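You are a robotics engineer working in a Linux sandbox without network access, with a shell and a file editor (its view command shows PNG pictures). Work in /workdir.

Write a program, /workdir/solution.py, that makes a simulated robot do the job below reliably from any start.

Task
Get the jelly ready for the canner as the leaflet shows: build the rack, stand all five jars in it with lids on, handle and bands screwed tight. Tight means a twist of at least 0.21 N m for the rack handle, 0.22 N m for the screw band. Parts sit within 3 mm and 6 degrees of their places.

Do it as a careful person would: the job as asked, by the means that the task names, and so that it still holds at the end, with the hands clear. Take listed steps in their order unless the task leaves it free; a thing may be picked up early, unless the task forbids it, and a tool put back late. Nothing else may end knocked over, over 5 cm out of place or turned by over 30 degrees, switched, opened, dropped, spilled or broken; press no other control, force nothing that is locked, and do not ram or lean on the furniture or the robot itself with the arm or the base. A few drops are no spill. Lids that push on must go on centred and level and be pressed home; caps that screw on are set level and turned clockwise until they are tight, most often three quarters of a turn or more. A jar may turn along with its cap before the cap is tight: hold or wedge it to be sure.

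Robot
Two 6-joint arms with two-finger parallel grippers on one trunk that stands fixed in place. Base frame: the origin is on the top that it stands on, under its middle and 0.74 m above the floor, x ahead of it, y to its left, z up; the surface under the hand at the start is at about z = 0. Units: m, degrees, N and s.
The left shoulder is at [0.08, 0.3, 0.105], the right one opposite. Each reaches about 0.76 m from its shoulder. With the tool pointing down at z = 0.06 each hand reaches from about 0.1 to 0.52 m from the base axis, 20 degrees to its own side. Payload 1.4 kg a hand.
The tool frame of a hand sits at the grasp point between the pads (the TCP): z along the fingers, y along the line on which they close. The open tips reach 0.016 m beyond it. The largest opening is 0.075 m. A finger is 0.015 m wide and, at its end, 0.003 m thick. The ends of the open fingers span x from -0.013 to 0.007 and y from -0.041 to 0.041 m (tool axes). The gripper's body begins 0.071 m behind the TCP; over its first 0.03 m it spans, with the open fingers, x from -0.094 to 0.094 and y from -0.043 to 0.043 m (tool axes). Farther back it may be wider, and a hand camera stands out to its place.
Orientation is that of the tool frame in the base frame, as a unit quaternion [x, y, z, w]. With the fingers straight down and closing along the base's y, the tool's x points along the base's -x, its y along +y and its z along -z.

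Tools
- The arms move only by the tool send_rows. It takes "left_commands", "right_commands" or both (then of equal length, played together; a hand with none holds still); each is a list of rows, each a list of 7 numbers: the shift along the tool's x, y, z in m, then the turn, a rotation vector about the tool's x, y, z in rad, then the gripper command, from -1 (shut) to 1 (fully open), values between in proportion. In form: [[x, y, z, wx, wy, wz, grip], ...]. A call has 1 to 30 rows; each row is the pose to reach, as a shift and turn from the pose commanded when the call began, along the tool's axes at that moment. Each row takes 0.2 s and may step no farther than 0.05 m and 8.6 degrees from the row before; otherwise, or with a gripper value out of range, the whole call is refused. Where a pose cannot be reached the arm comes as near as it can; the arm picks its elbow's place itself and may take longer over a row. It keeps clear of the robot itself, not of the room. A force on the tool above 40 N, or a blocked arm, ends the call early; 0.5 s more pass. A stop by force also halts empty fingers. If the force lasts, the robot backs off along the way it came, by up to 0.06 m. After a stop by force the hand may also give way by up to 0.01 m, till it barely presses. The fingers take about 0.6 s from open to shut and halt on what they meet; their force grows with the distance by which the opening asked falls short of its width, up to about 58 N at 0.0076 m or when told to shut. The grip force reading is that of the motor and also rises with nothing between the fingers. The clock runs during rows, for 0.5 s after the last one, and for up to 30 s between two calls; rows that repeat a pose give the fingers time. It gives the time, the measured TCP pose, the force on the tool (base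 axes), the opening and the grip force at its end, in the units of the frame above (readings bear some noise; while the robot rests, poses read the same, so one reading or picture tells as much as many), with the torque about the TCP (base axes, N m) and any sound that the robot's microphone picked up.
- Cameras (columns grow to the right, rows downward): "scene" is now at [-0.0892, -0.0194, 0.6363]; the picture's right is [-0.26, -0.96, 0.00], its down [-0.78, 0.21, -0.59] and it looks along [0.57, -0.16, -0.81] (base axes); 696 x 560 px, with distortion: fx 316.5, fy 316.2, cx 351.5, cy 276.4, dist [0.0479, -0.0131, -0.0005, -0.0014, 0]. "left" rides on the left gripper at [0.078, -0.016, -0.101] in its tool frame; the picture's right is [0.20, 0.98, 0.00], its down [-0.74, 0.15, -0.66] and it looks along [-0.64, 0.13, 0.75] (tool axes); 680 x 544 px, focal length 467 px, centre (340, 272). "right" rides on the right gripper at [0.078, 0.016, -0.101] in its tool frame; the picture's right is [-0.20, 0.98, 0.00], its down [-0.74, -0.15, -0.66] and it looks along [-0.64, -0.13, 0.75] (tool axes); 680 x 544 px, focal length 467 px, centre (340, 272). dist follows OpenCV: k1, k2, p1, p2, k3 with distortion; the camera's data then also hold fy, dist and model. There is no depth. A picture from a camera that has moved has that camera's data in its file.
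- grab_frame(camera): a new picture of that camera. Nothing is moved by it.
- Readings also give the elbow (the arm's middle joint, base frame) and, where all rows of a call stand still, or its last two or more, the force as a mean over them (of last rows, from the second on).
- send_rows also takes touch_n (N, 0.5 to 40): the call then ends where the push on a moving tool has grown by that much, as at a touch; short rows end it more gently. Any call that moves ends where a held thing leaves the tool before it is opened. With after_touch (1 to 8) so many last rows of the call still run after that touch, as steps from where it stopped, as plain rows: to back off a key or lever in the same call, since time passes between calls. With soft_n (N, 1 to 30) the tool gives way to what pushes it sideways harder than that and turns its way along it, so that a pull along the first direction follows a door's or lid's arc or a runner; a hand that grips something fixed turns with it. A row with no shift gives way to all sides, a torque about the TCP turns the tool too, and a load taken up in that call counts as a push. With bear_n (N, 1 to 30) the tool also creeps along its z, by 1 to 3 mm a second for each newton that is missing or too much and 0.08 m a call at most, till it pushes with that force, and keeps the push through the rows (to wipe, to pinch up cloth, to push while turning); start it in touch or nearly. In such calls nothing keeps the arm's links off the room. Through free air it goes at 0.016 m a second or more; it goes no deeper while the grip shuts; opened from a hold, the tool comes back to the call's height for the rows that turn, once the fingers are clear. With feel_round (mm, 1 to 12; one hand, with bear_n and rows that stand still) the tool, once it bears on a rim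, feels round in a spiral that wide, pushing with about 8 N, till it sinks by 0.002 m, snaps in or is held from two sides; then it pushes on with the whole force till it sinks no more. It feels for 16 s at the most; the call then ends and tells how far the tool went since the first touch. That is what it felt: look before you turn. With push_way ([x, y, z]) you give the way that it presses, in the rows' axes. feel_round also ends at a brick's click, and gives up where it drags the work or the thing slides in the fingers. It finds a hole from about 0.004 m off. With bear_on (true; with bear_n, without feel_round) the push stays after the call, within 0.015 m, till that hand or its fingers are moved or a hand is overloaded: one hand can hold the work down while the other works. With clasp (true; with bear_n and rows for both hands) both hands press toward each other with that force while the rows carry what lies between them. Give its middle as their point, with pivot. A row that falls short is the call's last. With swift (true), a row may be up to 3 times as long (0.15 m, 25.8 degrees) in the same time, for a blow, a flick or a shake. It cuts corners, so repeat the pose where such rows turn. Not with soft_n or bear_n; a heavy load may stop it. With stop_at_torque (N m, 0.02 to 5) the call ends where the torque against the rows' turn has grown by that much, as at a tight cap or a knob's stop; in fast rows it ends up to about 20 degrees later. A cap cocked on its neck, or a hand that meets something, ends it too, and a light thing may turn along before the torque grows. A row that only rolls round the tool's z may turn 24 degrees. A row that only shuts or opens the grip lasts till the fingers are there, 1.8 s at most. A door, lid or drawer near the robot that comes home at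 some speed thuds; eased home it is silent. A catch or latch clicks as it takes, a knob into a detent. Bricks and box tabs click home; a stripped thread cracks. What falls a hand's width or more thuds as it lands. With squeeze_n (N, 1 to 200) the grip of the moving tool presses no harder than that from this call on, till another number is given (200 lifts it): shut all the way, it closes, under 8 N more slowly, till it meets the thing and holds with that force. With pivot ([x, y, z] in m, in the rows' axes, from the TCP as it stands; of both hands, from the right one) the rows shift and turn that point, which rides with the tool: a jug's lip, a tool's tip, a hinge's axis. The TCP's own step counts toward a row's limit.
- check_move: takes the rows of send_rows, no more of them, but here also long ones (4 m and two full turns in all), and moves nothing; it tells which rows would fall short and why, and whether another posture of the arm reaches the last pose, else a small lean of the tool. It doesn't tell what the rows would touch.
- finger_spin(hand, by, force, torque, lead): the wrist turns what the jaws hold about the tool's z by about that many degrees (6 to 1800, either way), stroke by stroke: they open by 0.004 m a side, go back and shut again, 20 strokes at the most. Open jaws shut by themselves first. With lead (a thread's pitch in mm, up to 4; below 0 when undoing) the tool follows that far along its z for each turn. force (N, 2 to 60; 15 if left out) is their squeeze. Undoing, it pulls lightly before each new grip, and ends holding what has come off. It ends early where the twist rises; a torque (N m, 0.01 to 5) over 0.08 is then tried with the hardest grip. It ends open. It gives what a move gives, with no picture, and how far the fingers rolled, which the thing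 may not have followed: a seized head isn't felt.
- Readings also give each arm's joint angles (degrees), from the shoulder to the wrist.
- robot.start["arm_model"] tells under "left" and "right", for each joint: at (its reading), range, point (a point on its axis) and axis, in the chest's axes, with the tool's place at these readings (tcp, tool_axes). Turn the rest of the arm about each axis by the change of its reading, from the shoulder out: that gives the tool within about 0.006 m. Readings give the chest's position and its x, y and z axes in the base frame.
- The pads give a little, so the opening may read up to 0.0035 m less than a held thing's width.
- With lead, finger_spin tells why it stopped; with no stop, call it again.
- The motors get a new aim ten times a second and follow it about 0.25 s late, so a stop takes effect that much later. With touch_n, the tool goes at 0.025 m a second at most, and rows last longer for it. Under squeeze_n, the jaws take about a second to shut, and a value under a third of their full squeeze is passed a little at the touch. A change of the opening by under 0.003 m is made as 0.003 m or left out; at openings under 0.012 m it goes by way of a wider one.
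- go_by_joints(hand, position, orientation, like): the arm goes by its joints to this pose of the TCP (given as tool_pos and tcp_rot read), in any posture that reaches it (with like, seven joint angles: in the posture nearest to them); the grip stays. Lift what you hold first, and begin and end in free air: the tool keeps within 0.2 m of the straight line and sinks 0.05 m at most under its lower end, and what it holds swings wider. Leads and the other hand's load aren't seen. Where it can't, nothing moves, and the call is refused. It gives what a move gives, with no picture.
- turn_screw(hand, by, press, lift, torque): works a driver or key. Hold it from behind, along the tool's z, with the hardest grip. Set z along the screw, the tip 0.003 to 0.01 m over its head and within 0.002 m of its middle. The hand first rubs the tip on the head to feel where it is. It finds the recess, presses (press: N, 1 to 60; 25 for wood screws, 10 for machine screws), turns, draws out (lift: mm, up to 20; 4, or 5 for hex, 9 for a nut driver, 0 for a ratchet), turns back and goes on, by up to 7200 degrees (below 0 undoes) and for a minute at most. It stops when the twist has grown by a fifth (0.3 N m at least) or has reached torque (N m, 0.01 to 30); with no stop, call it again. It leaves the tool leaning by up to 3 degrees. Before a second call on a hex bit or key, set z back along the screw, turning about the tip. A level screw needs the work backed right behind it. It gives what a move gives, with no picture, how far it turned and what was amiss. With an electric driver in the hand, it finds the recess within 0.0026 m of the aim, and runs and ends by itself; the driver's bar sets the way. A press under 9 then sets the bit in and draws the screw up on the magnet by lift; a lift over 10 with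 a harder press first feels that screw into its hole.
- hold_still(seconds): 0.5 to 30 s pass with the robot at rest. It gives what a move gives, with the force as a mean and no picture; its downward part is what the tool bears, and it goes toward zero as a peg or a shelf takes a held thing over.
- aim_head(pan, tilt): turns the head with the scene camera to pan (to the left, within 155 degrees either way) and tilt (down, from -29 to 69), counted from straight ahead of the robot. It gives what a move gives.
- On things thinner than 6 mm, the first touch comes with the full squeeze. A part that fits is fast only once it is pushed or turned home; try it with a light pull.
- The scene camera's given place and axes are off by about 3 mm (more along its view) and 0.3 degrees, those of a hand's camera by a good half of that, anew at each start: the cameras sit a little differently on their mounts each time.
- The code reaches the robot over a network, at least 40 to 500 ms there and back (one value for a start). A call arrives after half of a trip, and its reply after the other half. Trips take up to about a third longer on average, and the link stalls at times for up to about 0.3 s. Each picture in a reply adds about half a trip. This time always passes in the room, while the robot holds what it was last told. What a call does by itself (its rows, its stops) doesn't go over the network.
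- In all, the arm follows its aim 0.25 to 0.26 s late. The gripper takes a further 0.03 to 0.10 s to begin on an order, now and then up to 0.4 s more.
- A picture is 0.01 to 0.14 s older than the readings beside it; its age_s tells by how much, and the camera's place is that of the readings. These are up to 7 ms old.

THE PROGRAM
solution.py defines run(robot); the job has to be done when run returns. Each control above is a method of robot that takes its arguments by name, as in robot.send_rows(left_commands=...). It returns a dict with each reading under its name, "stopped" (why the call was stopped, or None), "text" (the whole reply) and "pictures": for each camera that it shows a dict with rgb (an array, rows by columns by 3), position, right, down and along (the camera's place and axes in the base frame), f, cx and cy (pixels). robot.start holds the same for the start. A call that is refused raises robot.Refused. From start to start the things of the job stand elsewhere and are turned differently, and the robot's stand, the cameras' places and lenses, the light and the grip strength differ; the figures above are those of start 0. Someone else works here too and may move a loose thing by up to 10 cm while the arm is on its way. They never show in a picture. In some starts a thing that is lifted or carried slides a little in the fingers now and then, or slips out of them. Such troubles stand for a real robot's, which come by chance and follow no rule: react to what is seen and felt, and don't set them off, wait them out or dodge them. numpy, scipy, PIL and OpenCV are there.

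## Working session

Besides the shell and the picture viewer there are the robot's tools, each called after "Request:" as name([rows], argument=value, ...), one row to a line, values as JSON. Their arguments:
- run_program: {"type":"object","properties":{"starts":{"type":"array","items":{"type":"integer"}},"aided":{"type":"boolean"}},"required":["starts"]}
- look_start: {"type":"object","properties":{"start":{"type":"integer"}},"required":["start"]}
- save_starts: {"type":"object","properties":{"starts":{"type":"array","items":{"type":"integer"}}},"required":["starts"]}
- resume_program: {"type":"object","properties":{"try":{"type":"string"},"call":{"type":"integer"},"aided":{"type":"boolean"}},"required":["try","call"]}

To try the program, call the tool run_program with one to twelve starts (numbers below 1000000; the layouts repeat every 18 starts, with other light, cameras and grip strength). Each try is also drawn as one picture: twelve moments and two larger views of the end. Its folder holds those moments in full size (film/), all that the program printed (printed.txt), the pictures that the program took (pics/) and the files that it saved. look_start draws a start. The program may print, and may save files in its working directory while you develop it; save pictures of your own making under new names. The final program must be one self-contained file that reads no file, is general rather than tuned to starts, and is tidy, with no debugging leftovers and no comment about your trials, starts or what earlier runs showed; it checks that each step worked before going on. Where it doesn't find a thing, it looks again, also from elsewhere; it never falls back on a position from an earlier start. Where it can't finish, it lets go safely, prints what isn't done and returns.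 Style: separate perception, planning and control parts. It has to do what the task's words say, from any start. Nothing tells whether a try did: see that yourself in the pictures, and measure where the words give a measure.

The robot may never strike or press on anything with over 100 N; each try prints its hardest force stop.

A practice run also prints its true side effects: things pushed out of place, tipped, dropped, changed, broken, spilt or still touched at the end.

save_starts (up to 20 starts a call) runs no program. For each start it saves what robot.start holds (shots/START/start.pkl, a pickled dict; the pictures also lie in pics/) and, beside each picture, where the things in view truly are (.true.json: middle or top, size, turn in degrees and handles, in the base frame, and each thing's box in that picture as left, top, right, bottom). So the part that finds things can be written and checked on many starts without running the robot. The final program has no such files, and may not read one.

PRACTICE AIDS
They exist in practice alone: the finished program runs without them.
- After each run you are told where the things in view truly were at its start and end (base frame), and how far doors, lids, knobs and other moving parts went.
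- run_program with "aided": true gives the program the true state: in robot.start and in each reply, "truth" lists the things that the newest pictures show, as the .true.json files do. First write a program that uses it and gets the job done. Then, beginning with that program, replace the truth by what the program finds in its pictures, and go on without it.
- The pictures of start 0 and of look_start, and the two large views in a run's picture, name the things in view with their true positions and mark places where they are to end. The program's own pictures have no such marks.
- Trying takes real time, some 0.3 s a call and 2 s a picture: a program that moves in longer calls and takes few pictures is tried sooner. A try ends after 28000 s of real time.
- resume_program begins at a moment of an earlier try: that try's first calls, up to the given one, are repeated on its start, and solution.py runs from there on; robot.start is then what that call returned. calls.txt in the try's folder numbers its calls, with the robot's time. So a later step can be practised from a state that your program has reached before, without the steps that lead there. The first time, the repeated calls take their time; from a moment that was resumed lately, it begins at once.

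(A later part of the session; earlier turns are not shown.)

```bash
cd /workdir; cat dev/src/31_plan.py dev/src/23_parts.py
```

```text
# ---------------------------------------------------------------------------
# Planning: grasps, and the hops by which a part gets to its place
# ---------------------------------------------------------------------------

CROWDING_COSTS = (0, 0.7, 2.5, 7)
HOP_COST = 3.0
APPROACH, HOVER, TURNING_PLAY, DRAG_OPENING = 0.06, 0.016, 0.01, 0.013
BAND_TILT, TWIST, FIRST_TURN = np.radians([10, 33, 70])


@dataclass
class Spot:
    """A pose for a part: its place in the rack if that has a number, else somewhere outside it."""

    frame: np.ndarray
    place: int = None
    cost: float = 0.0
    empty: bool = True    # the part is yet to be lowered onto it
    above: float = 0.0    # how far that pose lies over the one in which the part comes to rest


@dataclass
class Hop:
    """One arm takes a part, which lies at `frame`, and brings it to a spot."""

    part: Part
    frame: np.ndarray
    side: str
    grip: Grip
    lean: float
    tool: np.ndarray
    spot: Spot
    cost: float


def grasp(grip, lean, phase=0):
    """The tool's pose in the frame of a part that it holds."""
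    return backed(tool_pose(grip.height * UP, np.radians(phase), np.radians(lean)), grip.depth)


def turned(tool, frame, angle):
    """The tool's pose after the part at `frame` has been turned about its axis."""
    return frame @ pose(rot(UP * angle)) @ inverse(frame) @ tool


def tipped(tool, centre, angle):
    """The tool's pose when it leans farther by turning about a point."""
    return pose(rot(-angle * tool[:3, 1]), centre) @ shifted(tool, -centre)


def lifted(frame, tool):
    """The tool's pose after it has lifted a part from where it stood or lay."""
    return backed(tool, 0, 0.025) if abs(frame[2, 2]) > 0.7 else backed(tool, 0.02, 0.012)


def picking_poses(frame, tool):
    return [backed(tool, 0, 0.004), backed(tool, APPROACH), backed(tool, APPROACH / 2), lifted(frame, tool)]


def seating_poses(kind, frame, tool):
    poses = [backed(tool, 0, 0.002), backed(tool, 0, kind.entry - kind.seat + HOVER), backed(tool, 0.035)]
    if kind is HANDLE:
        poses += [backed(turned(tool, frame, -FIRST_TURN * part), 0, 0.005) for part in (0.35, 0.7, 1.05)]
    if kind is BAND:
        poses.append(backed(tipped(tool, frame[:3, 3], BAND_TILT), 0, 0.01))
    return poses


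def overturned(kind, frame):
    """Whether a part lies so far upside down that it has to go from hand to hand to be righted."""
    return frame[2, 2] < (0 if kind is LID else -0.7)


def strain(q, tool):
    """How awkward a posture is."""
    spare = np.minimum(q - JOINT_LOW, JOINT_HIGH - q)
    return 0.25 * q[5] ** 2 + 0.6 * q[4] ** 2 + 3 * tool[2, 1] ** 2 + 5 * np.sum(np.maximum(0.25 - spare, 0))


def stance(model, kind, grip, spot, hold, room):
    """The cost and the tool pose of the best way round to hold a part so at a spot."""
    mover, options, best = Mover(model, grip.opening, looking=True), [], (np.inf, None)
    for k in range(kind.folds):
        tool = spot.frame @ pose(rot(UP * 2 * np.pi * k / kind.folds)) @ hold
        if abs(tool[2, 1]) < 0.52 and (q := model.joints(tool, 0.07)) is not None:
            if not spot.empty or shoulder_lever(model.side, q, spot.frame[:3, 3]) > 0.12:
                options.append((strain(q, tool), k, tool))
    for cost, _, tool in sorted(options):
        worst = 0
        for passed in picking_poses(spot.frame, tool) if spot.place is None else seating_poses(kind, spot.frame, tool):
            if worst >= len(CROWDING_COSTS) or cost + CROWDING_COSTS[worst] >= best[0]:
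                break
            worst = max(worst, mover.crowding(passed, room, 0.04)[0])
        if worst < len(CROWDING_COSTS) and cost + CROWDING_COSTS[worst] < best[0]:
            best = cost + CROWDING_COSTS[worst], tool
    return best


def parked(side):
    """A pose in which an arm hides nothing of the work from the head."""
    return forward(side, np.radians([112 * np.sign(BASES[side][1]), 10, -15, -15, 0, 0]))


def first_reached(model, tools):
    """Yields the first of these poses that the arm can take with ease, if there is one."""
    for tool in tools:
        if (q := model.joints(tool, 0.05)) is not None and leeway(model.side, q - model.offset) > 0.018:
            yield tool
            return


def lookouts(model):
    """Poses from which a hand's camera sees the table, first of all what the arm's base hides from the head."""
    base, outward = BASES[model.side], np.sign(BASES[model.side][1])
    for radius, height, turn, lean in ((0.125, 0.11, 0.55, -0.17), (0.22, 0.15, 0, -0.05), (0.3, 0.19, 0, 0.3)):
        for swing in np.radians([55, 5, -45]) * outward:
            yaw = swing + turn * outward
            tools = (tool_pose(base + (radius + more) * heading(swing) + height * UP, yaw, lean + more)
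                     for more in np.arange(0, 0.1, 0.01))
            yield from first_reached(model, tools)


def plate_lookouts(model, middle):
    """Unlike postures in which a hand's camera sees the plate."""
    toward, far = bearing(middle - BASES[model.side]), distance(middle, BASES[model.side])
    for turn, back, height, lean in ((0, 0.14, 0.17, 10), (-55, 0.08, 0.16, 12), (-30, 0.04, 0.15, 25),
                                     (0, 0.18, 0.21, 25), (30, 0.04, 0.15, 25), (55, 0.08, 0.16, 12),
                                     (0, 0.08, 0.14, 5)):
        yaw = toward + np.radians(turn) * min(1, 0.3 / far) ** 1.5
        tools = (pose(rot(np.radians(lean + 40 * more) * heading(toward - np.pi / 2)) @ tool_pose(0, yaw)[:3, :3],
                      middle - (back + more) * heading(yaw) + height * UP) for more in np.arange(0, 0.3, 0.01))
        yield from first_reached(model, tools)


class Planner:
    def __init__(self, world, models, shunned):
        self.world, self.models, self.shunned = world, models, shunned

    def seat_room(self, kind, place):
        """The room without what belongs in this place."""
        return Room(self.world.columns(skip=place) if kind.count > 1 else self.world.columns(kind))

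    def free_points(self, room, radius, count):
        """Level spots near the rack that have free space of this radius and more round them."""
        world, sides = self.world, [mat[1, 3] for mat in self.world.mats]
        points = np.array([(x, y, 0) for x in np.arange(0.13, world.leaflet[0, 3] - 0.05, 0.015)
                           for y in np.arange(min(sides) - 0.1, max(sides) + 0.1, 0.015)])
        from_rack = np.hypot(*(points - world.rack[:3, 3])[:, :2].T)
        spare = np.minimum(room.clearance(points, MAT_TOP), from_rack - PLATE_RADIUS) - radius
        chosen = []
        for k in np.argsort(from_rack - 2 * np.minimum(spare, 0.05)):
            if (len(chosen) < count and spare[k] > 0.02 and abs(world.inside_mat(points[k])) > min(radius, 0.045) + 0.02
                    and all(distance(points[k], other) > 0.065 for other in chosen)):
                chosen.append(points[k] + world.ground(points[k]) * UP)
        return chosen

    def rests(self, part, room):
        """Spots where a part may be set down on its way. A lid is best taken up again from a puck."""
        kind = part.kind
        if kind is LID:
            spots = [Spot(pose(place=puck * (1, 1, 0) + (PUCK_TOP + 0.002) * UP)) for puck in self.world.pucks
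                     if all(distance(puck, other.middle) > 0.045 for other in self.world.loose if other is not part)]
            points = self.free_points(room, 0.022, 12)
            return spots + [Spot(shifted(rest, point), cost=6) for point in points for rest in LID.falls]
        spots = [Spot(pose(place=point), cost=2 * (kind is HANDLE))
                 for point in self.free_points(room, kind.hull[0][0], 14)]
        if kind in (SPACER, HANDLE) or kind.falls and kind in self.world.upset:
            half, radius = kind.hull[-1][2] / 2, max(map(first, kind.hull))
            spots += [Spot(shifted(rest, point), cost=1 + 4 * bool(kind.falls))
                      for point in self.free_points(room, max(half, radius) + 0.01, 5)
                      for rest in lying(half, radius, range(0, 360, 45))]
        lost = [ghost for ghost in self.world.ghosts + self.world.pardoned if ghost.kind is kind]
        return [replace(spot, cost=spot.cost + 3 * Part(kind, spot.frame).near(lost, 0.03)) for spot in spots]

    def nearest_rest(self, side, cargo, grip):
        """The best spot for setting down what a hand holds, from a little height if the hand is in the way, or None."""
        room, hold = Room(self.world.columns()), inverse(cargo.frame)
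        rests = self.rests(cargo, room)
        for above in (0, 0.008, 0.02):
            spots = [replace(spot, frame=shifted(spot.frame, above * UP), above=above) for spot in rests]
            costs = [stance(self.models[side], cargo.kind, grip, spot, hold, room)[0] + spot.cost for spot in spots]
            if min(costs, default=np.inf) < np.inf:
                return spots[np.argmin(costs)]
        return None

    def holds(self, kind, spot, room):
        """For each arm and grasp, the cost and the tool pose of holding a part at this spot."""
        found, grips = {}, [grip for grip in kind.grips if not grip.rescue or kind in self.world.upset]
        for side, grip in itertools.product(SIDES, grips if spot.place is None else grips[:1]):
            if distance(spot.frame[:3, 3], BASES[side]) > 0.72:
                continue
            for lean, phase in itertools.product(grip.leans, range(0, 360 // kind.folds, 12)):
                hold = grasp(grip, lean, phase)
                if (kind.shape.contains(apply(hold, hand_points(side, grip.width + 0.003))).any()
                        or spot.place is not None and not kind.seat_leans[0] <= lean <= kind.seat_leans[1]):
                    continue
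                cost, tool = stance(self.models[side], kind, grip, spot, hold, room)
                if tool is not None:
                    slant = np.arccos(min(-tool[2, 2], 1)) if spot.place is None else kind.fussy * np.radians(lean)
                    cost += spot.cost + slant ** 2 + self.shunned[kind, side, lean]
                    found[side, grip, lean, phase] = cost, tool
        return found

    def next_hop(self, kind, places):
        """The first hop of the cheapest way to get one of the loose parts of a kind into one of these places."""
        parts = self.world.lying_about(kind)
        rooms = {part: Room(self.world.columns(part)) for part in parts}
        picks = [(part, frame, self.holds(kind, Spot(frame, empty=False), rooms[part])) for part in parts
                 for frame in [part.frame] + [end_for_end(kind, part.frame)] * (kind is SPACER) if not overturned(kind, frame)]
        picks, onward = [pick for pick in picks if pick[2]], {}
        picks = [pick for pick in picks if self.world.in_rack(pick[0].middle)] or picks
        for place in places:
            spot = Spot(self.world.rack @ self.world.seat(kind, place), place)
            self.merge(onward, spot, self.holds(kind, spot, self.seat_room(kind, place)), 0)
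        best = self.cheapest(picks, onward)
        if not picks or best and best.cost < 2 * HOP_COST:
            return best
        part = min(picks, key=lambda pick: min(map(first, pick[2].values())))[0]
        rests = [(spot, self.holds(kind, spot, rooms[part])) for spot in self.rests(part, rooms[part])]
        for _ in range(3):
            before = dict(onward)
            for spot, holds in rests:
                rest = min((cost + before[key][0] for key, (cost, _) in holds.items() if key in before), default=np.inf)
                self.merge(onward, spot, holds, rest + HOP_COST)
        by_rests = self.cheapest([pick for pick in picks if pick[0] is part], onward)
        return min(filter(None, (best, by_rests)), key=lambda hop: hop.cost, default=None)

    @staticmethod
    def merge(onward, spot, holds, rest):
        """Notes this spot as the one to go to with each grasp for which it is the cheapest so far."""
        for key, (cost, _) in holds.items():
            if cost + rest < onward.get(key, (np.inf,))[0]:
                onward[key] = cost + rest, spot

    @staticmethod
    def cheapest(picks, onward):
        hops = [Hop(part, frame, *key[:3], tool, onward[key][1], cost + onward[key][0])
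                for part, frame, holds in picks for key, (cost, tool) in holds.items() if key in onward]
        return min(hops, key=lambda hop: hop.cost, default=None)

    def turning(self, kind, place, frame):
        """The arm, lean, tool pose and angle for the longest clockwise strokes on a part in the rack, or None."""
        room, grip, options, step = self.seat_room(kind, place), kind.grips[0], [], np.pi / 18
        for side, lean in itertools.product(SIDES, LEANS):
            mover, looker = (Mover(self.models[side], grip.width + TURNING_PLAY, None, looking) for looking in (0, 1))
            tools = [turned(frame @ grasp(grip, lean), frame, -k * step) for k in range(36)]
            crowding = np.array([mover.crowding(tool, room, 0.07)[0] for tool in tools])
            for start, tool in enumerate(tools):
                at_start = max(looker.crowding(backed(tool, back), room, 0.07)[0] for back in (0.01, 0.025))
                for count in range(3, 19 if kind is HANDLE else 10):
                    if (worst := max(at_start, np.roll(crowding, -start)[:count + 1].max())) >= len(CROWDING_COSTS):
                        break
                    middle = tools[(start + count // 2) % 36]
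                    cost = (25 / count + CROWDING_COSTS[int(worst)] + 2 * np.radians(lean) ** 2
                            + strain(mover.model.joints(middle), middle) + 3 * self.shunned[kind, place, side, lean])
                    options.append((cost, side, lean, tool, count * step))
        return min(options, key=first)[1:] if options else None

    def lifts(self, place):
        """The arms, leans and tool poses that can take a sealed jar out of its ring, the best first."""
        spot = Spot(self.world.rack @ self.world.placed[SEALED_JAR, place], place)
        holds = self.holds(SEALED_JAR, spot, self.seat_room(SEALED_JAR, place))
        return [(side, lean, tool) for (side, _, lean, _), (_, tool) in sorted(holds.items(), key=lambda h: h[1][0])]

    def meeting(self, side, held, room):
        """Where one hand can twist a jar's band while the other holds its glass.

        Returns the first one's pose and the other's in the jar's frame, or None."""
        other, width = opposite(side), SEALED_JAR.grips[0].width + TURNING_PLAY
        twister, bare = Mover(self.models[side], width, Part(SEALED_JAR, held)), Mover(self.models[side], width)
        holder, best = Mover(self.models[other], FULL_OPENING), (0.012, None)
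        for z, tilt, x, y in itertools.product((0.08, 0.11, 0.14), (35, 50), (0.2, 0.16, 0.24, 0.28),
                                               (0.06, 0.12, 0, -0.06)):
            foot = np.array([x, np.sign(BASES[side][1]) * y, z])
            toward = bearing(foot - BASES[other])
            jar = pose(rot(np.radians(tilt) * heading(toward + np.pi / 2)), foot)
            for lean in (85, 70):
                hold = jar @ grasp(GLASS_GRIP, lean + tilt, np.degrees(toward))
                crowding, q = holder.crowding(hold, room, 0.15)
                if crowding or holder.crowding(backed(hold, APPROACH), room, 0.1)[0]:
                    continue
                body = cKDTree(holder.body(hold, q))
                for spin in np.radians(range(0, 360, 20)):
                    tools = [turned(jar @ inverse(held), jar, spin - angle) for angle in (0, TWIST / 2, TWIST)]
                    states = [twister.crowding(tool, room, 0.1) for tool in tools]
                    if not any(crowding for crowding, _ in states):
                        arms = np.vstack([bare.body(tool, q) for tool, (_, q) in zip(tools, states)])
                        between = min(body.query(arms, distance_upper_bound=0.04)[0].min(), 0.04)
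                        best = max(best, (between, (tools[0], inverse(tools[0] @ held) @ hold)), key=first)
            if best[0] > 0.026:
                break
        return best[1]

    def best_pick(self, part):
        """The arm, grip and tool pose that are best for taking a part up, wherever it goes then, or None."""
        holds = self.holds(part.kind, Spot(part.frame, empty=False), Room(self.world.columns(part)))
        options = [(cost, side, grip, tool) for (side, grip, *_), (cost, tool) in holds.items()]
        return min(options, key=first)[1:] if options else None

    def passing(self, side, lid):
        """Where a hand can hold out its lid so that the other, which faces it, grips it crosswise.

        Returns the first one's pose and the other's in the lid's frame, or None."""
        giver, taker = Mover(self.models[side], FULL_OPENING, lid), Mover(self.models[opposite(side)], FULL_OPENING)
        room, hold, options = Room(self.world.columns()), inverse(lid.frame), []
        for x, z, yaw, spin, half in itertools.product((0.22, 0.28, 0.34), (0.2, 0.27), (65, 90, 115),
                                                       range(0, 360, 30), (0, 180)):
            turn = Rotation.from_euler('ZYZ', (-np.sign(BASES[side][1]) * yaw, 90, spin), degrees=True).as_matrix()
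            frame, other = pose(turn, (x, 0, z)), grasp(PASSING_GRIP, 0, np.degrees(bearing(hold[:3, 1])) + half)
            poses = [(mover, backed(frame @ tool, back)) for mover, tool in ((giver, hold), (taker, other))
                     for back in (0, APPROACH)]
            states = [(*mover.crowding(tool, room, 0.1), tool) for mover, tool in poses]
            if not any(map(first, states)):
                options.append((sum(strain(q, tool) for _, q, tool in states), frame @ hold, other))
        return min(options, key=first)[1:] if options else None

    def drag(self, lid):
        """The arm, the pose with its fingertips on a lid and the shift that draws that into the open, or None."""
        world, options = self.world, []
        rings = [(middle, 0.031, JAR.entry) for middle in apply(world.rack @ world.placed[DIVIDER, 0], RINGS)]
        room = Room(world.columns(lid, DIVIDER) + rings)
        shifts = np.vstack([ring(24)[0] * length for length in (0.05, 0.07)])
        ways = lid.middle + np.linspace(0, 1, 9)[:, None, None] * shifts
        free = np.minimum(room.clearance(ways, world.ground(lid.middle)), 0.045)
        gains = (free.mean(0) - free[0]) * (free.min(0) > np.minimum(free[0], 0.022) - 0.003)
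        for k, side, lean, edge in itertools.product(np.argsort(-gains)[:4], SIDES, range(-45, 46, 15), (0.007, 0.014)):
            mover = Mover(self.models[side], DRAG_OPENING)
            for yaw in np.radians(range(0, 360, 20)) if gains[k] > 0.004 else ():
                tool = backed(tool_pose(lid.middle + edge * unit(shifts[k]), yaw, np.radians(lean)), FINGERTIP[2])
                passed = [backed(tool, APPROACH), backed(tool, 0, 0.008), backed(shifted(tool, shifts[k]), 0, 0.008)]
                states = [mover.crowding(end, room, 0.05) for end in passed]
                if (worst := max(map(first, states))) < len(CROWDING_COSTS):
                    cost = CROWDING_COSTS[worst] + strain(states[1][1], tool) + np.radians(lean) ** 2
                    options.append((cost + 100 * (edge - gains[k]), side, tool, shifts[k]))
        return min(options, key=first)[1:] if options else None
# ---------------------------------------------------------------------------
# The parts
# ---------------------------------------------------------------------------

LEANS = (-30, -20, -10, 0, 10, 20, 30, 40)
STEEP_LEANS = (-90, -75, -60, -52, -45, -38, 45, 52, 60, 75, 90)
CROSS_LEANS = (-120, -105, -90, -75, -60, 75, 90, 105, 120)
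UNDER_LEANS = (140, 155, 170, 180, 190, 205, 220)    # for what lies upside down
KNOB_LEANS = (-90, -75, -60, -10, 0, 10, 15, 20, 30, 40, 45, 52, 60, 75, 90)    # at which the knob doesn't hide the rod


@dataclass(frozen=True)
class Grip:
    """A way to hold a part between the pads."""

    height: float           # of the gripped spot over the part's foot
    width: float
    depth: float = 0.008    # how far beyond the TCP that spot lies
    squeeze: float = 25
    leans: tuple = LEANS    # angles in degrees that the hand may make with the part's axis
    play: float = 0.016     # how much wider the fingers open to pass it
    rescue: bool = False    # only for a part that has fallen

    @property
    def opening(self):
        return self.width + self.play


@dataclass(eq=False)
class Kind:
    """What is known of a sort of part. Heights count from its foot."""

    name: str
    shape: Turned
    hull: list              # cylinders (radius, from, to) that enclose it
    marks: list             # spots (colour, point, size) by which it shows from afar
    least: tuple            # how well those marks and its outline have to show
    rests: list             # poses in which it may lie on a level top
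    seat: float             # height of its foot in the finished rack
    entry: float            # height of its foot where it begins to go into that seat
    grips: list             # the first is the one by which it is put there
    paint: Paint            # for finding it however it has fallen
    count: int = 1
    falls: tuple = ()       # further poses in which it may lie once it has been dropped
    slack: float = 0.0003   # how far off its seat's axis it may be as it goes in
    folds: int = 36         # turns about its z that leave it the same
    weight: float = 0.1
    tilt: float = 1.0       # how far it may be tipped on its way
    seat_leans: tuple = (-30, 40)    # how far the hand may lean, in degrees, and still see it go in
    fussy: float = 1.5      # how much a lean counts against a grasp there


def lying(middle, height, headings, slope=0.0):
    """Poses on the side, with the point `middle` of the axis over the origin at that height."""
    return [pose(rot(UP * np.radians(angle)) @ rot((0, np.pi / 2 - slope, 0)), height * UP) @ pose(place=-middle * UP)
            for angle in headings]


RINGS = [0.0658 * heading(0.4 * np.pi * k) for k in range(5)]
STUD_TOP, PUCK_TOP, KNOB, BAND_ON_JAR = 0.053, 0.017, 0.099, 0.0513
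BAND_SECTION = np.array([(22.4, 0), (24.6, 0), (24.6, 13.5), (17.1, 13.5)]) / 1000
JAR_BODY = [(0, 3.4), (23.2, 3.4), (23.2, 40.6), (17.45, 47.7)]
JELLY = [(0, 4), (23, 4), (23, 40), (17.5, 48), (17.5, 51)]
JAR_RIMS = [(23.2, 3.4), (23.2, 40.6), (26, 2.2)]
JAR_WALLS = [[(23.2, 3.4), (23.2, 40.6)], [(26, 1), (26, 40.6)], [(23.2, 40.6), (17.45, 47.7)]]
LIDDED_JAR = Turned(JAR_BODY + [(17.45, 62), (22, 62), (22, 63.3), (0, 63.3)],
                    JAR_RIMS + [(22, 62), (22, 63.3), (8, 63.3)], JAR_WALLS)
BELLY_GRIPS = [Grip(height, 0.052, 0.008, 40, leans, 0.014, True)
               for height, leans in ((0.033, LEANS + STEEP_LEANS), (0.018, LEANS + STEEP_LEANS + UNDER_LEANS))]
PLATE = Turned([(0, 0), (30, 0), (30, 6), (0, 6)], [(104, 6)])

SPACER = Kind(
    'spacer', Turned([(4.35, 0), (10, 0), (10, 26), (4.35, 26)],
                     [(9.3, 26), (5.05, 26), (10, 0.75), (5.05, 0)], [[(10, 1), (10, 25)]]),
    hull=[(0.01, 0, 0.026)], marks=[('steel', z * UP, 0.005) for z in (0.007, 0.019)], least=(0.25, 0.45),
    rests=[pose()] + lying(0.013, 0.01, range(0, 180, 20)), seat=0.006, entry=STUD_TOP,
    grips=[Grip(0.019, 0.02, squeeze=20, leans=LEANS + STEEP_LEANS)],
    paint=Paint(steel=[(4.35, 0), (10, 0), (10, 26), (4.35, 26)]))
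DIVIDER = Kind(
    'divider', Wheel(([(4.6, 0), (13, 0), (13, 14), (4.6, 14)], [(12.3, 14), (4.6, 14)], [[(13, 3), (13, 13)]]),
                     [middle + 0.0019 * UP for middle in RINGS], 0.02945, 0.0016),
    hull=[(0.097, 0, 0.0035), (0.013, 0, 0.014)],
    marks=[('steel', middle + 0.0295 * out, 0.002) for middle in RINGS for out in ring(8)[0]], least=(0.025, 0.42),
    rests=[pose(rot(UP * np.radians(angle))) for angle in range(0, 72, 4)], seat=0.032, entry=STUD_TOP, folds=5,
    grips=[Grip(0.009, 0.025, 0.0115, 40)], weight=0.5, paint=Paint(steel=[(13, 0), (13, 14), (4.6, 14)]))
HANDLE = Kind(
    'handle', Wheel(([(0, 0), (8.3, 0), (9, 0.7), (9, 11.3), (5, 15.3), (5, 86.3), (11, 86.3), (14.4, 87.7),
                      (15.8, 91.1), (15.8, 106.9), (14.4, 110.3), (11, 111.7), (0, 111.7)], [(9, 0.7), (9, 11.3)],
                     [[(9, 0.7), (9, 11.3)], [(5, 15.3), (5, 86.3)], [(15.8, 91.1), (15.8, 106.9)]]),
                    [0.0911 * UP, 0.1069 * UP], 0.011, 0.0048),
    hull=[(0.009, 0, 0.086), (0.016, 0.086, 0.112)],
    marks=[('knob', KNOB * UP, 0.008)] + [('steel', z * UP, 0.003) for z in np.arange(0.005, 0.08, 0.014)],
    least=(0.08, 0.52), rests=[pose()] + lying(KNOB, 0.0165, range(0, 360, 6), 0.078), seat=0.046, entry=STUD_TOP,
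    grips=[Grip(KNOB, 0.0316, 0.003, 40, KNOB_LEANS)]
    + [Grip(height, 0.01, 0.011, 40, CROSS_LEANS, 0.012) for height in (0.055, 0.03)],
    weight=0.5, seat_leans=(-60, 20),
    paint=Paint(knob=[(0, 86.3), (11, 86.3), (15.8, 91.1), (15.8, 106.9), (11, 111.7), (0, 111.7)]))
JAR = Kind(
    'jar', Turned(JAR_BODY + [(17.45, 53.6), (0, 53.6)], JAR_RIMS + [(17.45, 53.6), (20.8, 61), (17.6, 61)], JAR_WALLS),
    hull=[(0.026, 0, 0.047), (0.022, 0.047, 0.062)],
    marks=[('jelly', 0.012 * UP, 0.012)] + [('red', z * UP, 0.012) for z in (0.005, 0.025, 0.05)], least=(0.25, 0.25),
    rests=[pose()], falls=lying(0.031, 0.026, range(0, 360, 20)), seat=0.006, entry=0.036, count=5, slack=0.0007,
    grips=[Grip(0.055, 0.042, 0.0095, leans=LEANS + STEEP_LEANS), *BELLY_GRIPS],
    weight=1.3, tilt=0.2, paint=Paint(red=JELLY + [(0, 53)]))
LID = Kind(
    'lid', Turned([(0, -2), (16.5, -2), (16.5, 0), (22, 0), (22, 1.3), (0, 1.3)],
                  [(22, 1.3), (22, 0), (8, 1.3), (16.5, -2)]),
    hull=[(0.022, 0, 0.002)], marks=[('steel', 0.014 * out, 0.009) for out in ring(8)[0]], least=(0.1, 0.6),
    rests=[pose(place=0.011 * UP)], falls=[pose(rot((0, angle, 0)), 0.002 * UP) for angle in (0, np.pi)],
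    seat=0.068, entry=0.07, count=5, slack=0.0004, seat_leans=(-10, 40), fussy=3,
    grips=[Grip(0.0005, 0.044, 0.0122, 8), Grip(0.0005, 0.044, 0.0132, 3, UNDER_LEANS, rescue=True)],
    paint=Paint(steel=[(0, 0), (22, 0), (22, 1.3), (0, 1.3)]))
BAND = Kind(
    'band', Turned([(22.4, 0), (24.6, 0), (24.5, 12.8), (23.85, 13.5), (17.1, 13.5), (17.1, 12.5), (22.4, 12.5)],
                   [(23.85, 13.5), (17.1, 13.5), (24.6, 0.1), (24.25, 2.35), (22.4, 0)], [[(24.55, 3), (24.55, 12)]]),
    hull=[(0.0246, 0, 0.0135)], marks=[('gold', 0.021 * out + 0.012 * UP, 0.004) for out in ring(10)[0]],
    least=(0.08, 0.45), rests=[pose()], seat=0.062, entry=0.0693, count=5, seat_leans=(-20, 40), fussy=6,
    paint=Paint(gold=[(17.1, 12.5), (22.4, 12.5), (22.4, 0), (24.6, 0), (24.6, 13.5), (17.1, 13.5)]),
    falls=[pose(rot((0, np.pi, 0)), 0.0135 * UP)] + lying(0.00675, 0.0246, range(0, 360, 20)),
    grips=[Grip(0.008, 0.0495, 0.009, leans=LEANS + (-120, -90, -60, -45, 45, 60, 90, 120)),
           Grip(0.0055, 0.0495, 0.009, leans=UNDER_LEANS, rescue=True)])
SEALED_JAR = replace(
    JAR, name='sealed jar',
    shape=Turned(JAR_BODY + [(17.45, 51.3), (24.6, 51.3), (24.5, 64.1), (23.85, 64.8), (0, 64.8)],
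                 JAR_RIMS + [(23.85, 64.8), (17.1, 64.8), (24.6, 51.4), (24.25, 53.65)],
                 JAR_WALLS + [[(24.55, 54.3), (24.55, 63.3)]]),
    hull=[(0.026, 0, 0.065)], marks=[('red', z * UP, 0.012) for z in (0.008, 0.03)] + [('gold', 0.058 * UP, 0.012)],
    least=(0.1, 0.25), grips=[Grip(BAND_ON_JAR + 0.008, 0.0495, 0.009, 60, LEANS + STEEP_LEANS), *BELLY_GRIPS],
    weight=1.4, tilt=0.3, paint=Paint(red=JELLY, gold=[(18, 51.3), (24.6, 51.3), (24.6, 64.8), (17.1, 64.8)]))
GLASS_GRIP = Grip(0.016, 0.052, 0.004, 60, play=0.023)
PASSING_GRIP = replace(LID.grips[0], depth=0.008)    # by which a hand takes a lid over from the other
KINDS = (SPACER, DIVIDER, HANDLE, JAR, LID, BAND)    # in the leaflet's order
GREY = (SPACER, DIVIDER, LID)                        # like the plate, so that on it they show only from close by


def hull_points(kind, frame):
    return apply(frame, np.vstack([ring(int(8 + 500 * radius))[0] * radius + z * UP for radius, low, high in kind.hull
                                   for z in np.linspace(low, high, int((high - low) / 0.012) + 2)]))


def end_for_end(kind, frame, share=1.0):
    """The pose of a part that is turned over about the point at half that share of its height."""
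    return frame @ pose(rot((0, np.pi, 0)), share * kind.hull[-1][2] * UP)


@dataclass(eq=False)
class Part:
    kind: Kind
    frame: np.ndarray
    sure: bool = False        # seen from close by, or set down by a hand
    doubtful: bool = False    # to be looked at from several sides before it is believed
    misses: int = 0           # how often the fingers have failed to grip it

    @property
    def middle(self):
        return apply(self.frame, self.kind.hull[-1][2] / 2 * UP)

    @property
    def upright(self):
        return abs(self.frame[2, 2]) > 0.7

    def near(self, others, reach):
        return any(distance(self.middle, other.middle) < reach for other in others)

    def columns(self):
        """The room that it takes, as columns for a map of heights."""
        slope = np.hypot(*self.frame[:2, 2])
        ends = [(apply(self.frame, [low * UP, high * UP]), radius) for radius, low, high in self.kind.hull]
        return [(axis, radius, axis[:, 2].max() + radius * slope) for axis, radius in ends]
```

```bash
cd /workdir; cat dev/src/30_room.py dev/src/25_world.py
```

```text
# ---------------------------------------------------------------------------
# Planning: free space and routes through it
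# ---------------------------------------------------------------------------

def box_points(low, high, step=0.009):
    """Points on the faces of a box."""
    ticks = [np.linspace(a, b, int(abs(b - a) / step) + 2) for a, b in zip(low, high)]
    points = np.stack(np.meshgrid(*ticks), -1).reshape(-1, 3)
    return points[np.any((points == low) | (points == high), axis=1)]


def tube_points(a, b, radius, step=0.02):
    """Points on the wall of a tube from a to b."""
    middles, ways = along_line(a, b, int(np.linalg.norm(np.subtract(b, a)) / step) + 2)
    across = np.linalg.svd(ways[:1])[2][1:]
    return (middles[:, None] + radius * ring(10)[0][:, :2] @ across).reshape(-1, 3)


@cache
def hand_points(side, width):
    """Points on the hand's skin, in tool axes."""
    pieces = [box_points(PALM.min(0), PALM.max(0), 0.012),
              apply(camera_mount(side), box_points((-0.0115, -0.0115, -0.023), (0.0115, 0.0115, 0))),
              tube_points((0.08, 0, -0.11), (-0.02, 0, -0.114), 0.007, 0.012),
              tube_points((-0.044, 0, -0.086), (-0.044, 0, -0.2), 0.031),
              tube_points((-0.08, 0, -0.086), (-0.08, 0, -0.11), 0.018)]
    for z in np.linspace(0.0155, -0.066, 16):
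        low, high, thick = (np.interp(-z, -FINGER_LEVELS[:, 0], FINGER_LEVELS[:, k]) for k in (1, 2, 3))
        for y in (width / 2, width / 2 + thick):
            line = np.linspace((low, y, z), (high, y, z), int((high - low) / 0.008) + 2)
            pieces += [line, line * (1, -1, 1)]
    return np.vstack(pieces)


COLUMN = tube_points((0, 0, 0), (0, 0, 0.14), 0.055)
UPPER_ARM = tube_points((0.02, 0, 0.09), (0.02, 0, 0.39), 0.05)
FOREARM = np.vstack([tube_points((0.06, 0, 0.425), (0.28, 0, 0.429), 0.04),
                     tube_points((0.02, -0.05, 0.369), (0.02, 0.05, 0.369), 0.05)])
WRIST = np.vstack([tube_points((0.24, 0, 0.355), (0.37, 0, 0.355), 0.034),
                   tube_points((0.265, -0.045, 0.429), (0.265, 0.045, 0.429), 0.036)])

LEEWAYS = np.array([0.026, 0.02, 0.015, 0])    # that count like the margins of a room
CHANCE = np.random.default_rng(0)
LEVERS = np.array([0.35, 0.35, 0.3, 0.22, 0.2, 0.1])    # m that the hand moves for a radian of each joint
REACH_MARKS = np.array([(0, 0, 0.02), (0.1, 0, -0.1), (-0.1, 0.05, -0.06), (-0.1, -0.05, -0.06)])


def travel(a, b):
    """How far the hand's outermost corners move from one pose to another."""
    return np.linalg.norm(apply(a, REACH_MARKS) - apply(b, REACH_MARKS), axis=1).max()


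def backed(tool, back, up=0.0):
    return shifted(tool, up * UP - back * tool[:3, 2])


@cache
def palm_points(side):
    """Points on the hand behind its fingers, in tool axes."""
    points = hand_points(side, 0.056)
    return points[points[:, 2] < -0.045][::2]


def box_distance(points, low, high):
    return np.linalg.norm(points - np.clip(points, low, high), axis=1).min()


def leeway(side, read):
    """How much nearer to the arms' feet and upper arms a hand could at best come before the robot halts it."""
    links = link_frames(side, read)
    points = np.vstack([apply(links[5] @ pose(TOOL_DOWN, HOME_TCP), palm_points(side)), apply(links[3], WRIST)])
    uppers = apply(inverse(links[1]), points) - (0.02, 0, 0), points - BASES[opposite(side)]
    return min(*(box_distance(upper, (0, 0, 0.1), (0, 0, 0.37)) - 0.045 for upper in uppers),
               *(box_distance(points - base, (0, -0.05, 0), (0, 0.05, 0.07)) - 0.052 for base in BASES.values()))


class Room:
    """The height of whatever stands on each spot of the table, with everything grown by several margins."""

    MARGINS = (0.014, 0.008, 0.003, 0.0)
    CELL = 0.002
    CORNER = np.array([-0.5, -0.9])
    SHAPE = np.array([900, 650])

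    def __init__(self, columns, bodies=None):
        """A column is a ground outline, a radius round that and a height. Bodies are points on the other arm."""
        self.bodies = None if bodies is None else cKDTree(bodies)
        self.tops = np.empty((len(self.MARGINS), *self.SHAPE), np.float32)
        for top, margin in zip(self.tops, self.MARGINS):
            top[:] = 0.3 * margin
            for outline, radius, height in sorted(columns, key=lambda column: column[2]):
                cells = np.round((np.reshape(outline, (-1, 3))[:, :2] - self.CORNER) / self.CELL * 8).astype(np.int32)
                level = height + margin * (1 if height > 0.02 else 0.3)
                cv2.fillConvexPoly(top, cells, level, shift=3)
                cv2.polylines(top, [cells[np.r_[:len(cells), 0]]], False, level,
                              max(1, round(2 * (radius + margin) / self.CELL)), shift=3)

    def cells(self, points):
        cells = ((points[..., :2] - self.CORNER) / self.CELL + 0.5).astype(int)
        return np.clip(cells[..., 1], 0, self.SHAPE[0] - 1), np.clip(cells[..., 0], 0, self.SHAPE[1] - 1)

    def clearance(self, points, level):
        """How far each point is from anything that stands higher than this level."""
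        free = cv2.distanceTransform((self.tops[-1] < level + 1e-3).view(np.uint8), cv2.DIST_L2, 5)
        return free[self.cells(points)] * self.CELL

    def crowding(self, points):
        """How many of the margins these points break."""
        rows, columns = self.cells(points)
        broken = int(np.sum(np.any(points[:, 2] <= self.tops[:, rows, columns], axis=1)))
        if self.bodies is not None and broken < len(self.MARGINS):
            nearest = self.bodies.query(points[::2], distance_upper_bound=0.03)[0].min()
            broken = max(broken, int(np.sum(nearest < np.add(self.MARGINS, 0.008))))
        return broken


class Mover:
    """An arm with a certain opening and cargo (a part in tool axes), for asking where it may be."""

    def __init__(self, model, width, cargo=None, looking=False):
        """If it is looking, the line from its camera to the fingers has to be free, too."""
        self.model, self.side, self.cargo = model, model.side, cargo
        self.points = hand_points(self.side, round(width, 3))
        if looking:
            self.points = np.vstack([self.points, np.linspace(model.mount[:3, 3], (0, 0, 0.03), 21)[1:13]])
        if cargo:
            self.points = np.vstack([self.points, hull_points(cargo.kind, cargo.frame)])

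    def body(self, tool, q):
        links = self.model.links(q)
        return np.vstack([apply(tool, self.points), apply(links[2], FOREARM), apply(links[3], WRIST)])

    def crowding(self, tool, room, margin=0.03):
        """How many of the room's margins the arm breaks in this pose, and its joints; infinitely many out of reach."""
        if (q := self.model.joints(tool, margin)) is None:
            return np.inf, None
        broken = room.crowding(self.body(tool, q))
        if broken < len(room.MARGINS) and min(distance(tool[:3, 3], base) for base in BASES.values()) < 0.28:
            broken = max(broken, int(np.sum(leeway(self.side, q - self.model.offset) < LEEWAYS)))
        return broken, q

    def cleared(self, tool, room):
        """This pose, or the first one above it that is free if the arm seems to touch something there."""
        poses = (backed(tool, 0, rise) for rise in np.arange(0, 0.06, 0.01))
        return next((raised for raised in poses if self.crowding(raised, room, -0.1)[0] < len(room.MARGINS)), tool)

    def route(self, start, goal, room):
        """A free way between two poses, as wide of things as may be: the joints at its corners, or None."""
        out = self.cleared(start, room)
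        ends = [(end, *self.crowding(end, room, -0.1)) for end in (out, goal)]
        if any(q is None for _, _, q in ends):
            return None
        lowest = min(start[2, 3], goal[2, 3], 0.08) - 0.012
        steepest = self.cargo and max(map(self.tilt, (start, goal)))

        def fits(q):
            tool = self.model.tool(q)
            if tool[2, 3] < lowest or self.cargo and self.tilt(tool) > steepest + sway * self.cargo.kind.tilt:
                return False
            crowding, solved = self.crowding(tool, room, -0.1)
            allowed = max(usual, *(min(tight, 3) - int(travel(tool, end) / 0.03) for end, tight, _ in ends))
            return crowding <= allowed and abs(solved[0] - q[0]) < 0.01 and self.wrist_radius(tool) > 0.04

        limits = JOINT_LOW + self.model.offset + 0.05, JOINT_HIGH + self.model.offset - 0.05
        for usual, sway, tries in ((0, 1, 200), (0, 2.5, 200), (1, 2.5, 250), (2, 3, 1200)):
            if corners := find_way(ends[0][2], ends[1][2], limits, fits, tries):
                rise = [self.crowding(start, room, -0.1)[1]] if out[2, 3] > start[2, 3] else []
                return rise + straighten(corners, fits)
        return None

    def tilt(self, tool):
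        return np.arccos(np.clip((tool @ self.cargo.frame)[2, 2], -1, 1))

    def wrist_radius(self, tool):
        return distance(apply(tool, WRIST_CENTRE), BASES[self.side])


def span(a, b):
    """About how far the hand moves between two joint positions."""
    return np.linalg.norm((b - a) * LEVERS, axis=-1)


def steps(a, b):
    return np.linspace(a, b, int(span(a, b) / 0.008) + 2)[1:]


def is_free(a, b, fits):
    """Whether every step of a straight move fits, trying steps that lie far apart first."""
    path = steps(a, b)
    return all(fits(path[k]) for k in sorted(range(len(path) - 1), key=lambda k: -((k + 1) & ~k)))


def find_way(start, goal, limits, fits, tries):
    """Grows a tree of free straight moves from either end, toward random aims and each other, till they meet."""
    if is_free(start, goal, fits):
        return [start, goal]
    trees = [[start]], [[goal]]
    for count in range(tries):
        aim = np.clip(start + (goal - start) * CHANCE.uniform(-0.2, 1.2, 6) + CHANCE.normal(0, 0.3, 6), *limits)
        chains = {}
        for end in (count % 2, 1 - count % 2):
            chain = trees[end][span(np.array([chain[-1] for chain in trees[end]]), aim).argmin()]
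            if reached := list(itertools.takewhile(fits, steps(chain[-1], aim))):
                trees[end].extend(chain + [q] for q in reached[::-4])
                chain = chain + reached[-1:]
            chains[end], aim = chain, chain[-1]
        if span(chains[0][-1], chains[1][-1]) < 1e-6:
            return chains[0] + chains[1][-2::-1]
    return None


def straighten(corners, fits):
    """Shortens a way by going, from either end in turn, straight to the farthest point that can be reached."""
    for _ in range(4 if len(corners) > 2 else 0):
        points = [corners[0], *itertools.chain(*(steps(a, b)[::-3][::-1] for a, b in zip(corners, corners[1:])))]
        reached = [0]
        while (here := reached[-1]) < len(points) - 1:
            farther = range(len(points) - 1, here + 1, -1)
            reached.append(next((k for k in farther if is_free(points[here], points[k], fits)), here + 1))
        corners = [points[k] for k in reached[::-1]]
    return corners


# ---------------------------------------------------------------------------
# Perception: what is known of the table
# ---------------------------------------------------------------------------

class World:
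    """The furniture, the rack with what has been put into it, and the loose parts."""

    def __init__(self):
        self.mats, self.leaflet, self.rack = [], None, None
        self.cloth, self.pucks, self.loose = [], [], []
        self.ghosts, self.pardoned = [], []    # parts not found where they seemed to be; those given a second chance
        self.placed = {}    # the poses, in the rack's frame, of parts by their kind and place
        self.sealed, self.tight, self.handle_turn, self.refusals = set(), set(), 0.0, Counter()
        self.upset, self.unsought = set(), set()    # the kinds of which one may have fallen; those not looked for since

    def seat(self, kind, place):
        """Where a part belongs, in the rack's frame. Lids and bands belong on their jar, wherever that stands."""
        if kind in (LID, BAND):
            spot = self.placed[JAR, place][:3, 3]
        else:
            spot = apply(self.placed[DIVIDER, 0], RINGS[place]) if kind.count > 1 else np.zeros(3)
        return pose(place=spot * (1, 1, 0) + kind.seat * UP)

    def open_places(self, kind):
        """The places that lack a part of this kind and are ready for it."""
        if kind is SEALED_JAR:
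            ready = self.sealed
        elif kind is JAR:
            ready = set(range(5)) - self.sealed if (HANDLE, 0) in self.tight else ()
        else:
            ready = [0] if kind is SPACER else self.places(KINDS[KINDS.index(kind) - 1])
        return [place for place in ready if (kind, place) not in self.placed]

    def places(self, kind):
        return [place for placed, place in self.placed if placed is kind]

    def not_tight(self, kind):
        screwed = self.places(kind) if kind in (HANDLE, BAND, SEALED_JAR) else ()
        return [place for place in screwed if (kind, place) not in self.tight]

    def wanted(self, kind):
        """How many parts of a kind have yet to go into the rack."""
        total = len(self.sealed) if kind is SEALED_JAR else kind.count - len(self.sealed) * (kind.count > 1)
        return total - len(self.places(kind))

    def lying_about(self, kind):
        return [part for part in self.loose if part.kind is kind]

    def missing(self, kind):
        return self.wanted(kind) > len(self.lying_about(kind))

    def undone(self):
        kinds = (*KINDS, SEALED_JAR)
        return ([f'{self.wanted(kind)} {kind.name}(s) not in the rack' for kind in kinds if self.wanted(kind)]
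                + [f'a {kind.name} not screwed tight' for kind in kinds for _ in self.not_tight(kind)])

    def in_rack(self, point):
        return distance(point, self.rack[:3, 3]) < PLATE_RADIUS

    def place_under(self, part):
        """The place of the jar on which a loose lid or band lies, or None."""
        tops = {place: (self.rack @ self.seat(LID, place))[:3, 3] for place in self.places(JAR)}
        return next((place for place, top in tops.items() if np.linalg.norm(part.middle - top) < 0.015), None)

    def rests(self, kind):
        return [*kind.rests, *kind.falls] if kind in self.upset else kind.rests

    def take(self, part):
        if part in self.loose:
            self.loose.remove(part)
            on_puck = part.kind is LID and abs(part.frame[2, 3] - PUCK_TOP - 0.002) < 0.004
            if on_puck and all(distance(part.middle, puck) > 0.03 for puck in self.pucks):
                self.pucks.append(part.frame[:3, 3])

    def put(self, kind, place):
        self.placed[kind, place] = self.seat(kind, place)
        if kind is HANDLE:
            self.handle_turn = 0.0

    def unseat(self, kind, place):
        """Counts a part in the rack as a loose one again."""
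        frame = self.rack @ self.placed.pop((kind, place))
        self.loose.append(Part(kind, frame, sure=True, doubtful=kind in (JAR, SEALED_JAR)))
        self.upset.add(kind)

    def refuse(self, kind, place):
        """Notes that a part couldn't be put in. If a lid or band keeps failing, what is under it is put in afresh."""
        self.refusals[kind, place] += 1
        if kind in (LID, BAND) and self.refusals[kind, place] % 2 == 0:
            self.unseat(JAR if kind is LID else LID, place)

    def seal(self, place, band):
        """Counts a jar, its lid and its band, which has this pose, as one thing from now on."""
        for kind in (JAR, LID, BAND):
            self.placed.pop((kind, place), None)
        self.sealed.add(place)
        self.placed[SEALED_JAR, place] = levelled(inverse(self.rack) @ band, JAR.seat)

    def lose(self, part):
        """Notes that a part is not where it seemed to be."""
        if part in self.loose:
            self.loose.remove(part)
            self.ghosts.append(part)
            self.upset.add(part.kind)
            self.unsought.add(part.kind)

    def pardon(self, kind):
        """Gives the ghosts of a kind a second chance. Those in the rack don't show from afar, so they count at once."""
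        before = [part for part in self.pardoned if part.kind is kind]
        for ghost in [ghost for ghost in self.ghosts if ghost.kind is kind and not ghost.near(before, 0.015)]:
            self.ghosts.remove(ghost)
            self.pardoned.append(ghost)
            if self.in_rack(ghost.middle) and kind in GREY and not ghost.doubtful:
                self.loose.append(ghost)

    def drop(self, part):
        """Notes that a part has left the fingers. Over an open place it has most likely fallen into that."""
        kind = part.kind
        self.upset.add(kind)
        self.unsought.add(kind)
        seats = [Part(kind, self.rack @ self.seat(kind, place), sure=True) for place in self.open_places(kind)]
        if kind in GREY and (seats := [seat for seat in seats if seat.near([part], 0.03)]):
            self.loose += seats
        else:
            self.suspect(kind, part.middle)

    def accept(self, part):
        """Notes a part that has been found. A jar may turn out to stand in an open place as it should."""
        frame = inverse(self.rack) @ part.frame
        for place in self.open_places(part.kind) if part.kind in (JAR, SEALED_JAR) else ():
            if frame[2, 2] > np.cos(0.06) and np.linalg.norm(gap(self.seat(part.kind, place), frame)[:3]) < 0.007:
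                return self.put(part.kind, place)
        self.loose.append(part)

    def suspect(self, kind, point):
        """Notes that a part may lie somewhere near a point, perhaps on top of something."""
        self.loose.append(Part(kind, pose(place=point * (1, 1, 0) + 0.02 * UP), sure=True, doubtful=True))

    def doubt(self, kind):
        """Gives up the loose parts of a kind, so that others are looked for."""
        for part in self.lying_about(kind):
            self.lose(part)

    def racked(self, skip=None):
        """The parts in the rack, but for those in the place to be skipped."""
        return [Part(kind, self.rack @ frame) for (kind, place), frame in self.placed.items()
                if kind.count == 1 or place != skip]

    def inside_mat(self, point):
        """How far a point lies inside the edge of a mat; below 0 outside them."""
        return max(np.min(MAT_CORNERS[2, :2] - np.abs(apply(inverse(mat), point)[:2])) for mat in self.mats)

    def ground(self, point, radius=0.0):
        """The height of what a thing of this radius stands on."""
        return MAT_TOP * (self.inside_mat(point) > -radius)

    def grounds(self, point):
        """The heights that the ground may have at a point that is only roughly known, the likelier first."""
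        return list(dict.fromkeys(self.ground(point, radius) for radius in (0, 0.012, -0.012)))

    def beside_mats(self):
        """The strips outside the mats, as columns. They hold a basket with a cloth in it, or a low tray."""
        strips = []
        for mat, sign in zip(sorted(self.mats, key=lambda mat: mat[1, 3]), (-1, 1)):
            corners = mat[:3, 3] * (1, 1, 0) + STRIP_CORNERS * (1, sign, 0)
            basket = any(abs(outline[:, 1].mean() - corners[:, 1].mean()) < 0.15 for outline in self.cloth)
            strips.append((corners, 0.023, 0.085) if basket else (corners, 0, 0.043))
        return strips

    def columns(self, *without, skip=None):
        """All that an arm has to keep clear of, each as a ground outline, a radius round it and a height."""
        columns = [(np.zeros(3), 0.06, 0.05), (np.zeros(3), 0.035, 0.7), (self.rack[:3, 3], PLATE_RADIUS, PLATE_TOP),
                   (self.rack[:3, 3], 0.004, STUD_TOP), *self.beside_mats()]
        for base in BASES.values():
            columns += [(base, 0.052, 0.14), (base + MAT_CORNERS * (0.25, 0.75, 0), 0, 0.008)]
        for part in np.linspace(0, 1, 24):
            edge = apply(self.leaflet, LEAFLET_CORNERS[1:3] + 1.5 * part * (LEAFLET_CORNERS[0] - LEAFLET_CORNERS[1]))
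            columns.append((edge, 0.005, edge[0, 2] + 0.01))
        columns += [(apply(mat, MAT_CORNERS), 0, MAT_TOP) for mat in self.mats]
        columns += [(outline, 0, 0.105) for outline in self.cloth] + [(puck, 0.012, PUCK_TOP) for puck in self.pucks]
        parts = [part for part in self.loose + self.racked(skip) if not {part, part.kind} & set(without)]
        return columns + [column for part in parts for column in part.columns()]

    def find_furniture(self, view):
        """Finds the mats, the leaflet and the rack plate. Returns whether all are known."""
        overview = Overview(view)
        if len(mats := overview.find_mats()) == 2:
            self.mats = mats
            cloth = (overview.plan('cloth', 0.08) > 0.7).view(np.uint8)
            cloth = cv2.morphologyEx(cloth, cv2.MORPH_OPEN, np.ones((7, 7)))
            outlines = cv2.findContours(cloth * self.zone(0.34), cv2.RETR_EXTERNAL, cv2.CHAIN_APPROX_SIMPLE)[0]
            self.cloth = [Overview.GRID[tuple(cv2.convexHull(outline)[:, 0].T[::-1])] for outline in outlines]
        self.leaflet = next(iter(overview.find_leaflet()), self.leaflet)
        self.rack = next(iter(overview.find_plate()), self.rack)
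        return len(self.mats) == 2 and self.leaflet is not None and self.rack is not None

    def follow_shifts(self, view):
        """Notes the new places of the rack and the mats if a picture shows that they have been shifted."""
        overview = Overview(view)
        for plate in overview.find_plate():
            if 0.015 < distance(plate[:3, 3], self.rack[:3, 3]) < 0.13:
                self.rack = pose(self.rack[:3, :3], plate[:3, 3] * (1, 1, 0))
        for mat in overview.find_mats():
            self.mats = [mat if 0.012 < distance(mat[:3, 3], known[:3, 3]) < 0.08 else known for known in self.mats]

    def zone(self, beyond):
        """The cells of an overview that lie at most so far to the side of the mats' middles."""
        sides = [mat[1, 3] for mat in self.mats]
        x, y = Overview.GRID[..., 0], Overview.GRID[..., 1]
        return (y > min(sides) - beyond) & (y < max(sides) + beyond) & (x < self.mats[0][0, 3] + 0.33)

    def open_zone(self):
        """The cells of an overview where a loose part may lie."""
        zone = self.zone(0.24).view(np.uint8)
        behind_leaflet = apply(self.leaflet, np.vstack([LEAFLET_CORNERS[1:3], LEAFLET_CORNERS[[3, 0]] * (2, 1.3, 0)]))
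        strips = [corners + MAT_CORNERS * (0.2, 0, 0) + (0.03, 0, 0) for corners, _, _ in self.beside_mats()]
        for corners in [behind_leaflet] + strips:
            cells = (corners - Overview.GRID[0, 0])[:, 1::-1] / Overview.CELL
            cv2.fillConvexPoly(zone, cells.round().astype(np.int32), 0)
        return zone

    def hide_leaflet(self, view):
        view.hide(apply(self.leaflet, LEAFLET_CORNERS + np.outer((0.04, 0.008, -0.008, -0.04), (0, 1, 0))), 1)

    def update(self, view):
        """Checks the loose parts against a picture and adds missing ones."""
        overview, zone = Overview(view), self.open_zone()
        for part in self.racked():
            view.hide(hull_points(part.kind, part.frame), 2)
        for kind in (SEALED_JAR, JAR, BAND, HANDLE, DIVIDER, LID, SPACER):
            if kind is DIVIDER:
                view.hide(apply(self.rack, ring(20)[0] * PLATE_RADIUS + PLATE_TOP * UP), 1)
                self.hide_leaflet(view)
            if self.wanted(kind):
                self.update_kind(overview, zone, kind, self.wanted(kind))
            for part in self.lying_about(kind):
                view.hide(hull_points(kind, part.frame), 2)

    def update_kind(self, overview, zone, kind, wanted):
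        view = overview.view
        spots = [(Part(kind, shifted(frame, self.ground(frame[:3, 3]) * UP)), colour)
                 for frame, colour in overview.candidates(kind, self.rests(kind), zone, wanted + 4)
                 if colour > kind.least[0]]
        known = self.lying_about(kind)
        kept = [part for part in known if part.sure or part.near([spot for spot, _ in spots], 0.02)
                or view.shows(view.project(hull_points(kind, part.frame))).mean() < 0.8]
        found = [(self.merit(view, spot) * colour, spot) for spot, colour in spots if len(kept) < wanted]
        for merit, spot in sorted(found, key=first, reverse=True):
            if merit and len(kept) < wanted and not spot.near(kept, 0.03):
                kept.append(spot)
        unseen = [part for part in known if part not in kept][:wanted - len(kept)]
        self.loose = [part for part in self.loose if part.kind is not kind] + kept + unseen

    def merit(self, view, part):
        """Rates a part that shows by its colours. One that may have fallen counts as doubtful if it fits badly."""
        misled = sum(part.near([ghost], 0.015) for ghost in self.ghosts if ghost.kind is part.kind)
        upset = part.kind in self.upset
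        if misled > upset:
            return 0
        fit = self.refine(view, part)
        toppled = not part.upright and part.kind is not SPACER
        part.doubtful = upset and bool(misled or not fit or toppled or self.in_rack(part.middle))
        return max(fit, 0.1 * upset)

    def refine(self, view, part):
        """Fits a part that shows by its colours to the picture's edges. Returns how well it fits, or 0."""
        kind, spread = part.kind, (0.008, 0.008, 0.003, 0.06, 0.06, 0.1)
        guesses = attitudes(view, self, part) if kind is SPACER or kind in self.upset else [part.frame]
        if kind is HANDLE and not part.upright:
            guesses = list(handle_poses(view, self, part))
        fits = [fit_outline(view, kind.shape, [guess], spread, 0.012) for guess in guesses]
        if kind is SEALED_JAR:
            fits = [(frame, fit * (0.4 + kind.paint.share([view], frame))) for frame, fit in fits]
        part.frame, fit = max([(fits[0][0], fits[0][1] + 0.11)] + fits, key=second)
        if part.upright and kind is not HANDLE:
            height = kind.rests[0][2, 3] + self.ground(part.middle, 0.8 * min(kind.hull[0][0], 0.03))
            foot = view.on_level(view.project(part.frame[:3, 3]), height)
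            part.frame = pose(rot(UP * bearing(part.frame[:3, 0])), foot)
        fit = min(fit, max(map(second, fits)))
        return fit * (fit > kind.least[1]) * (1 + 0.15 * part.upright)
```

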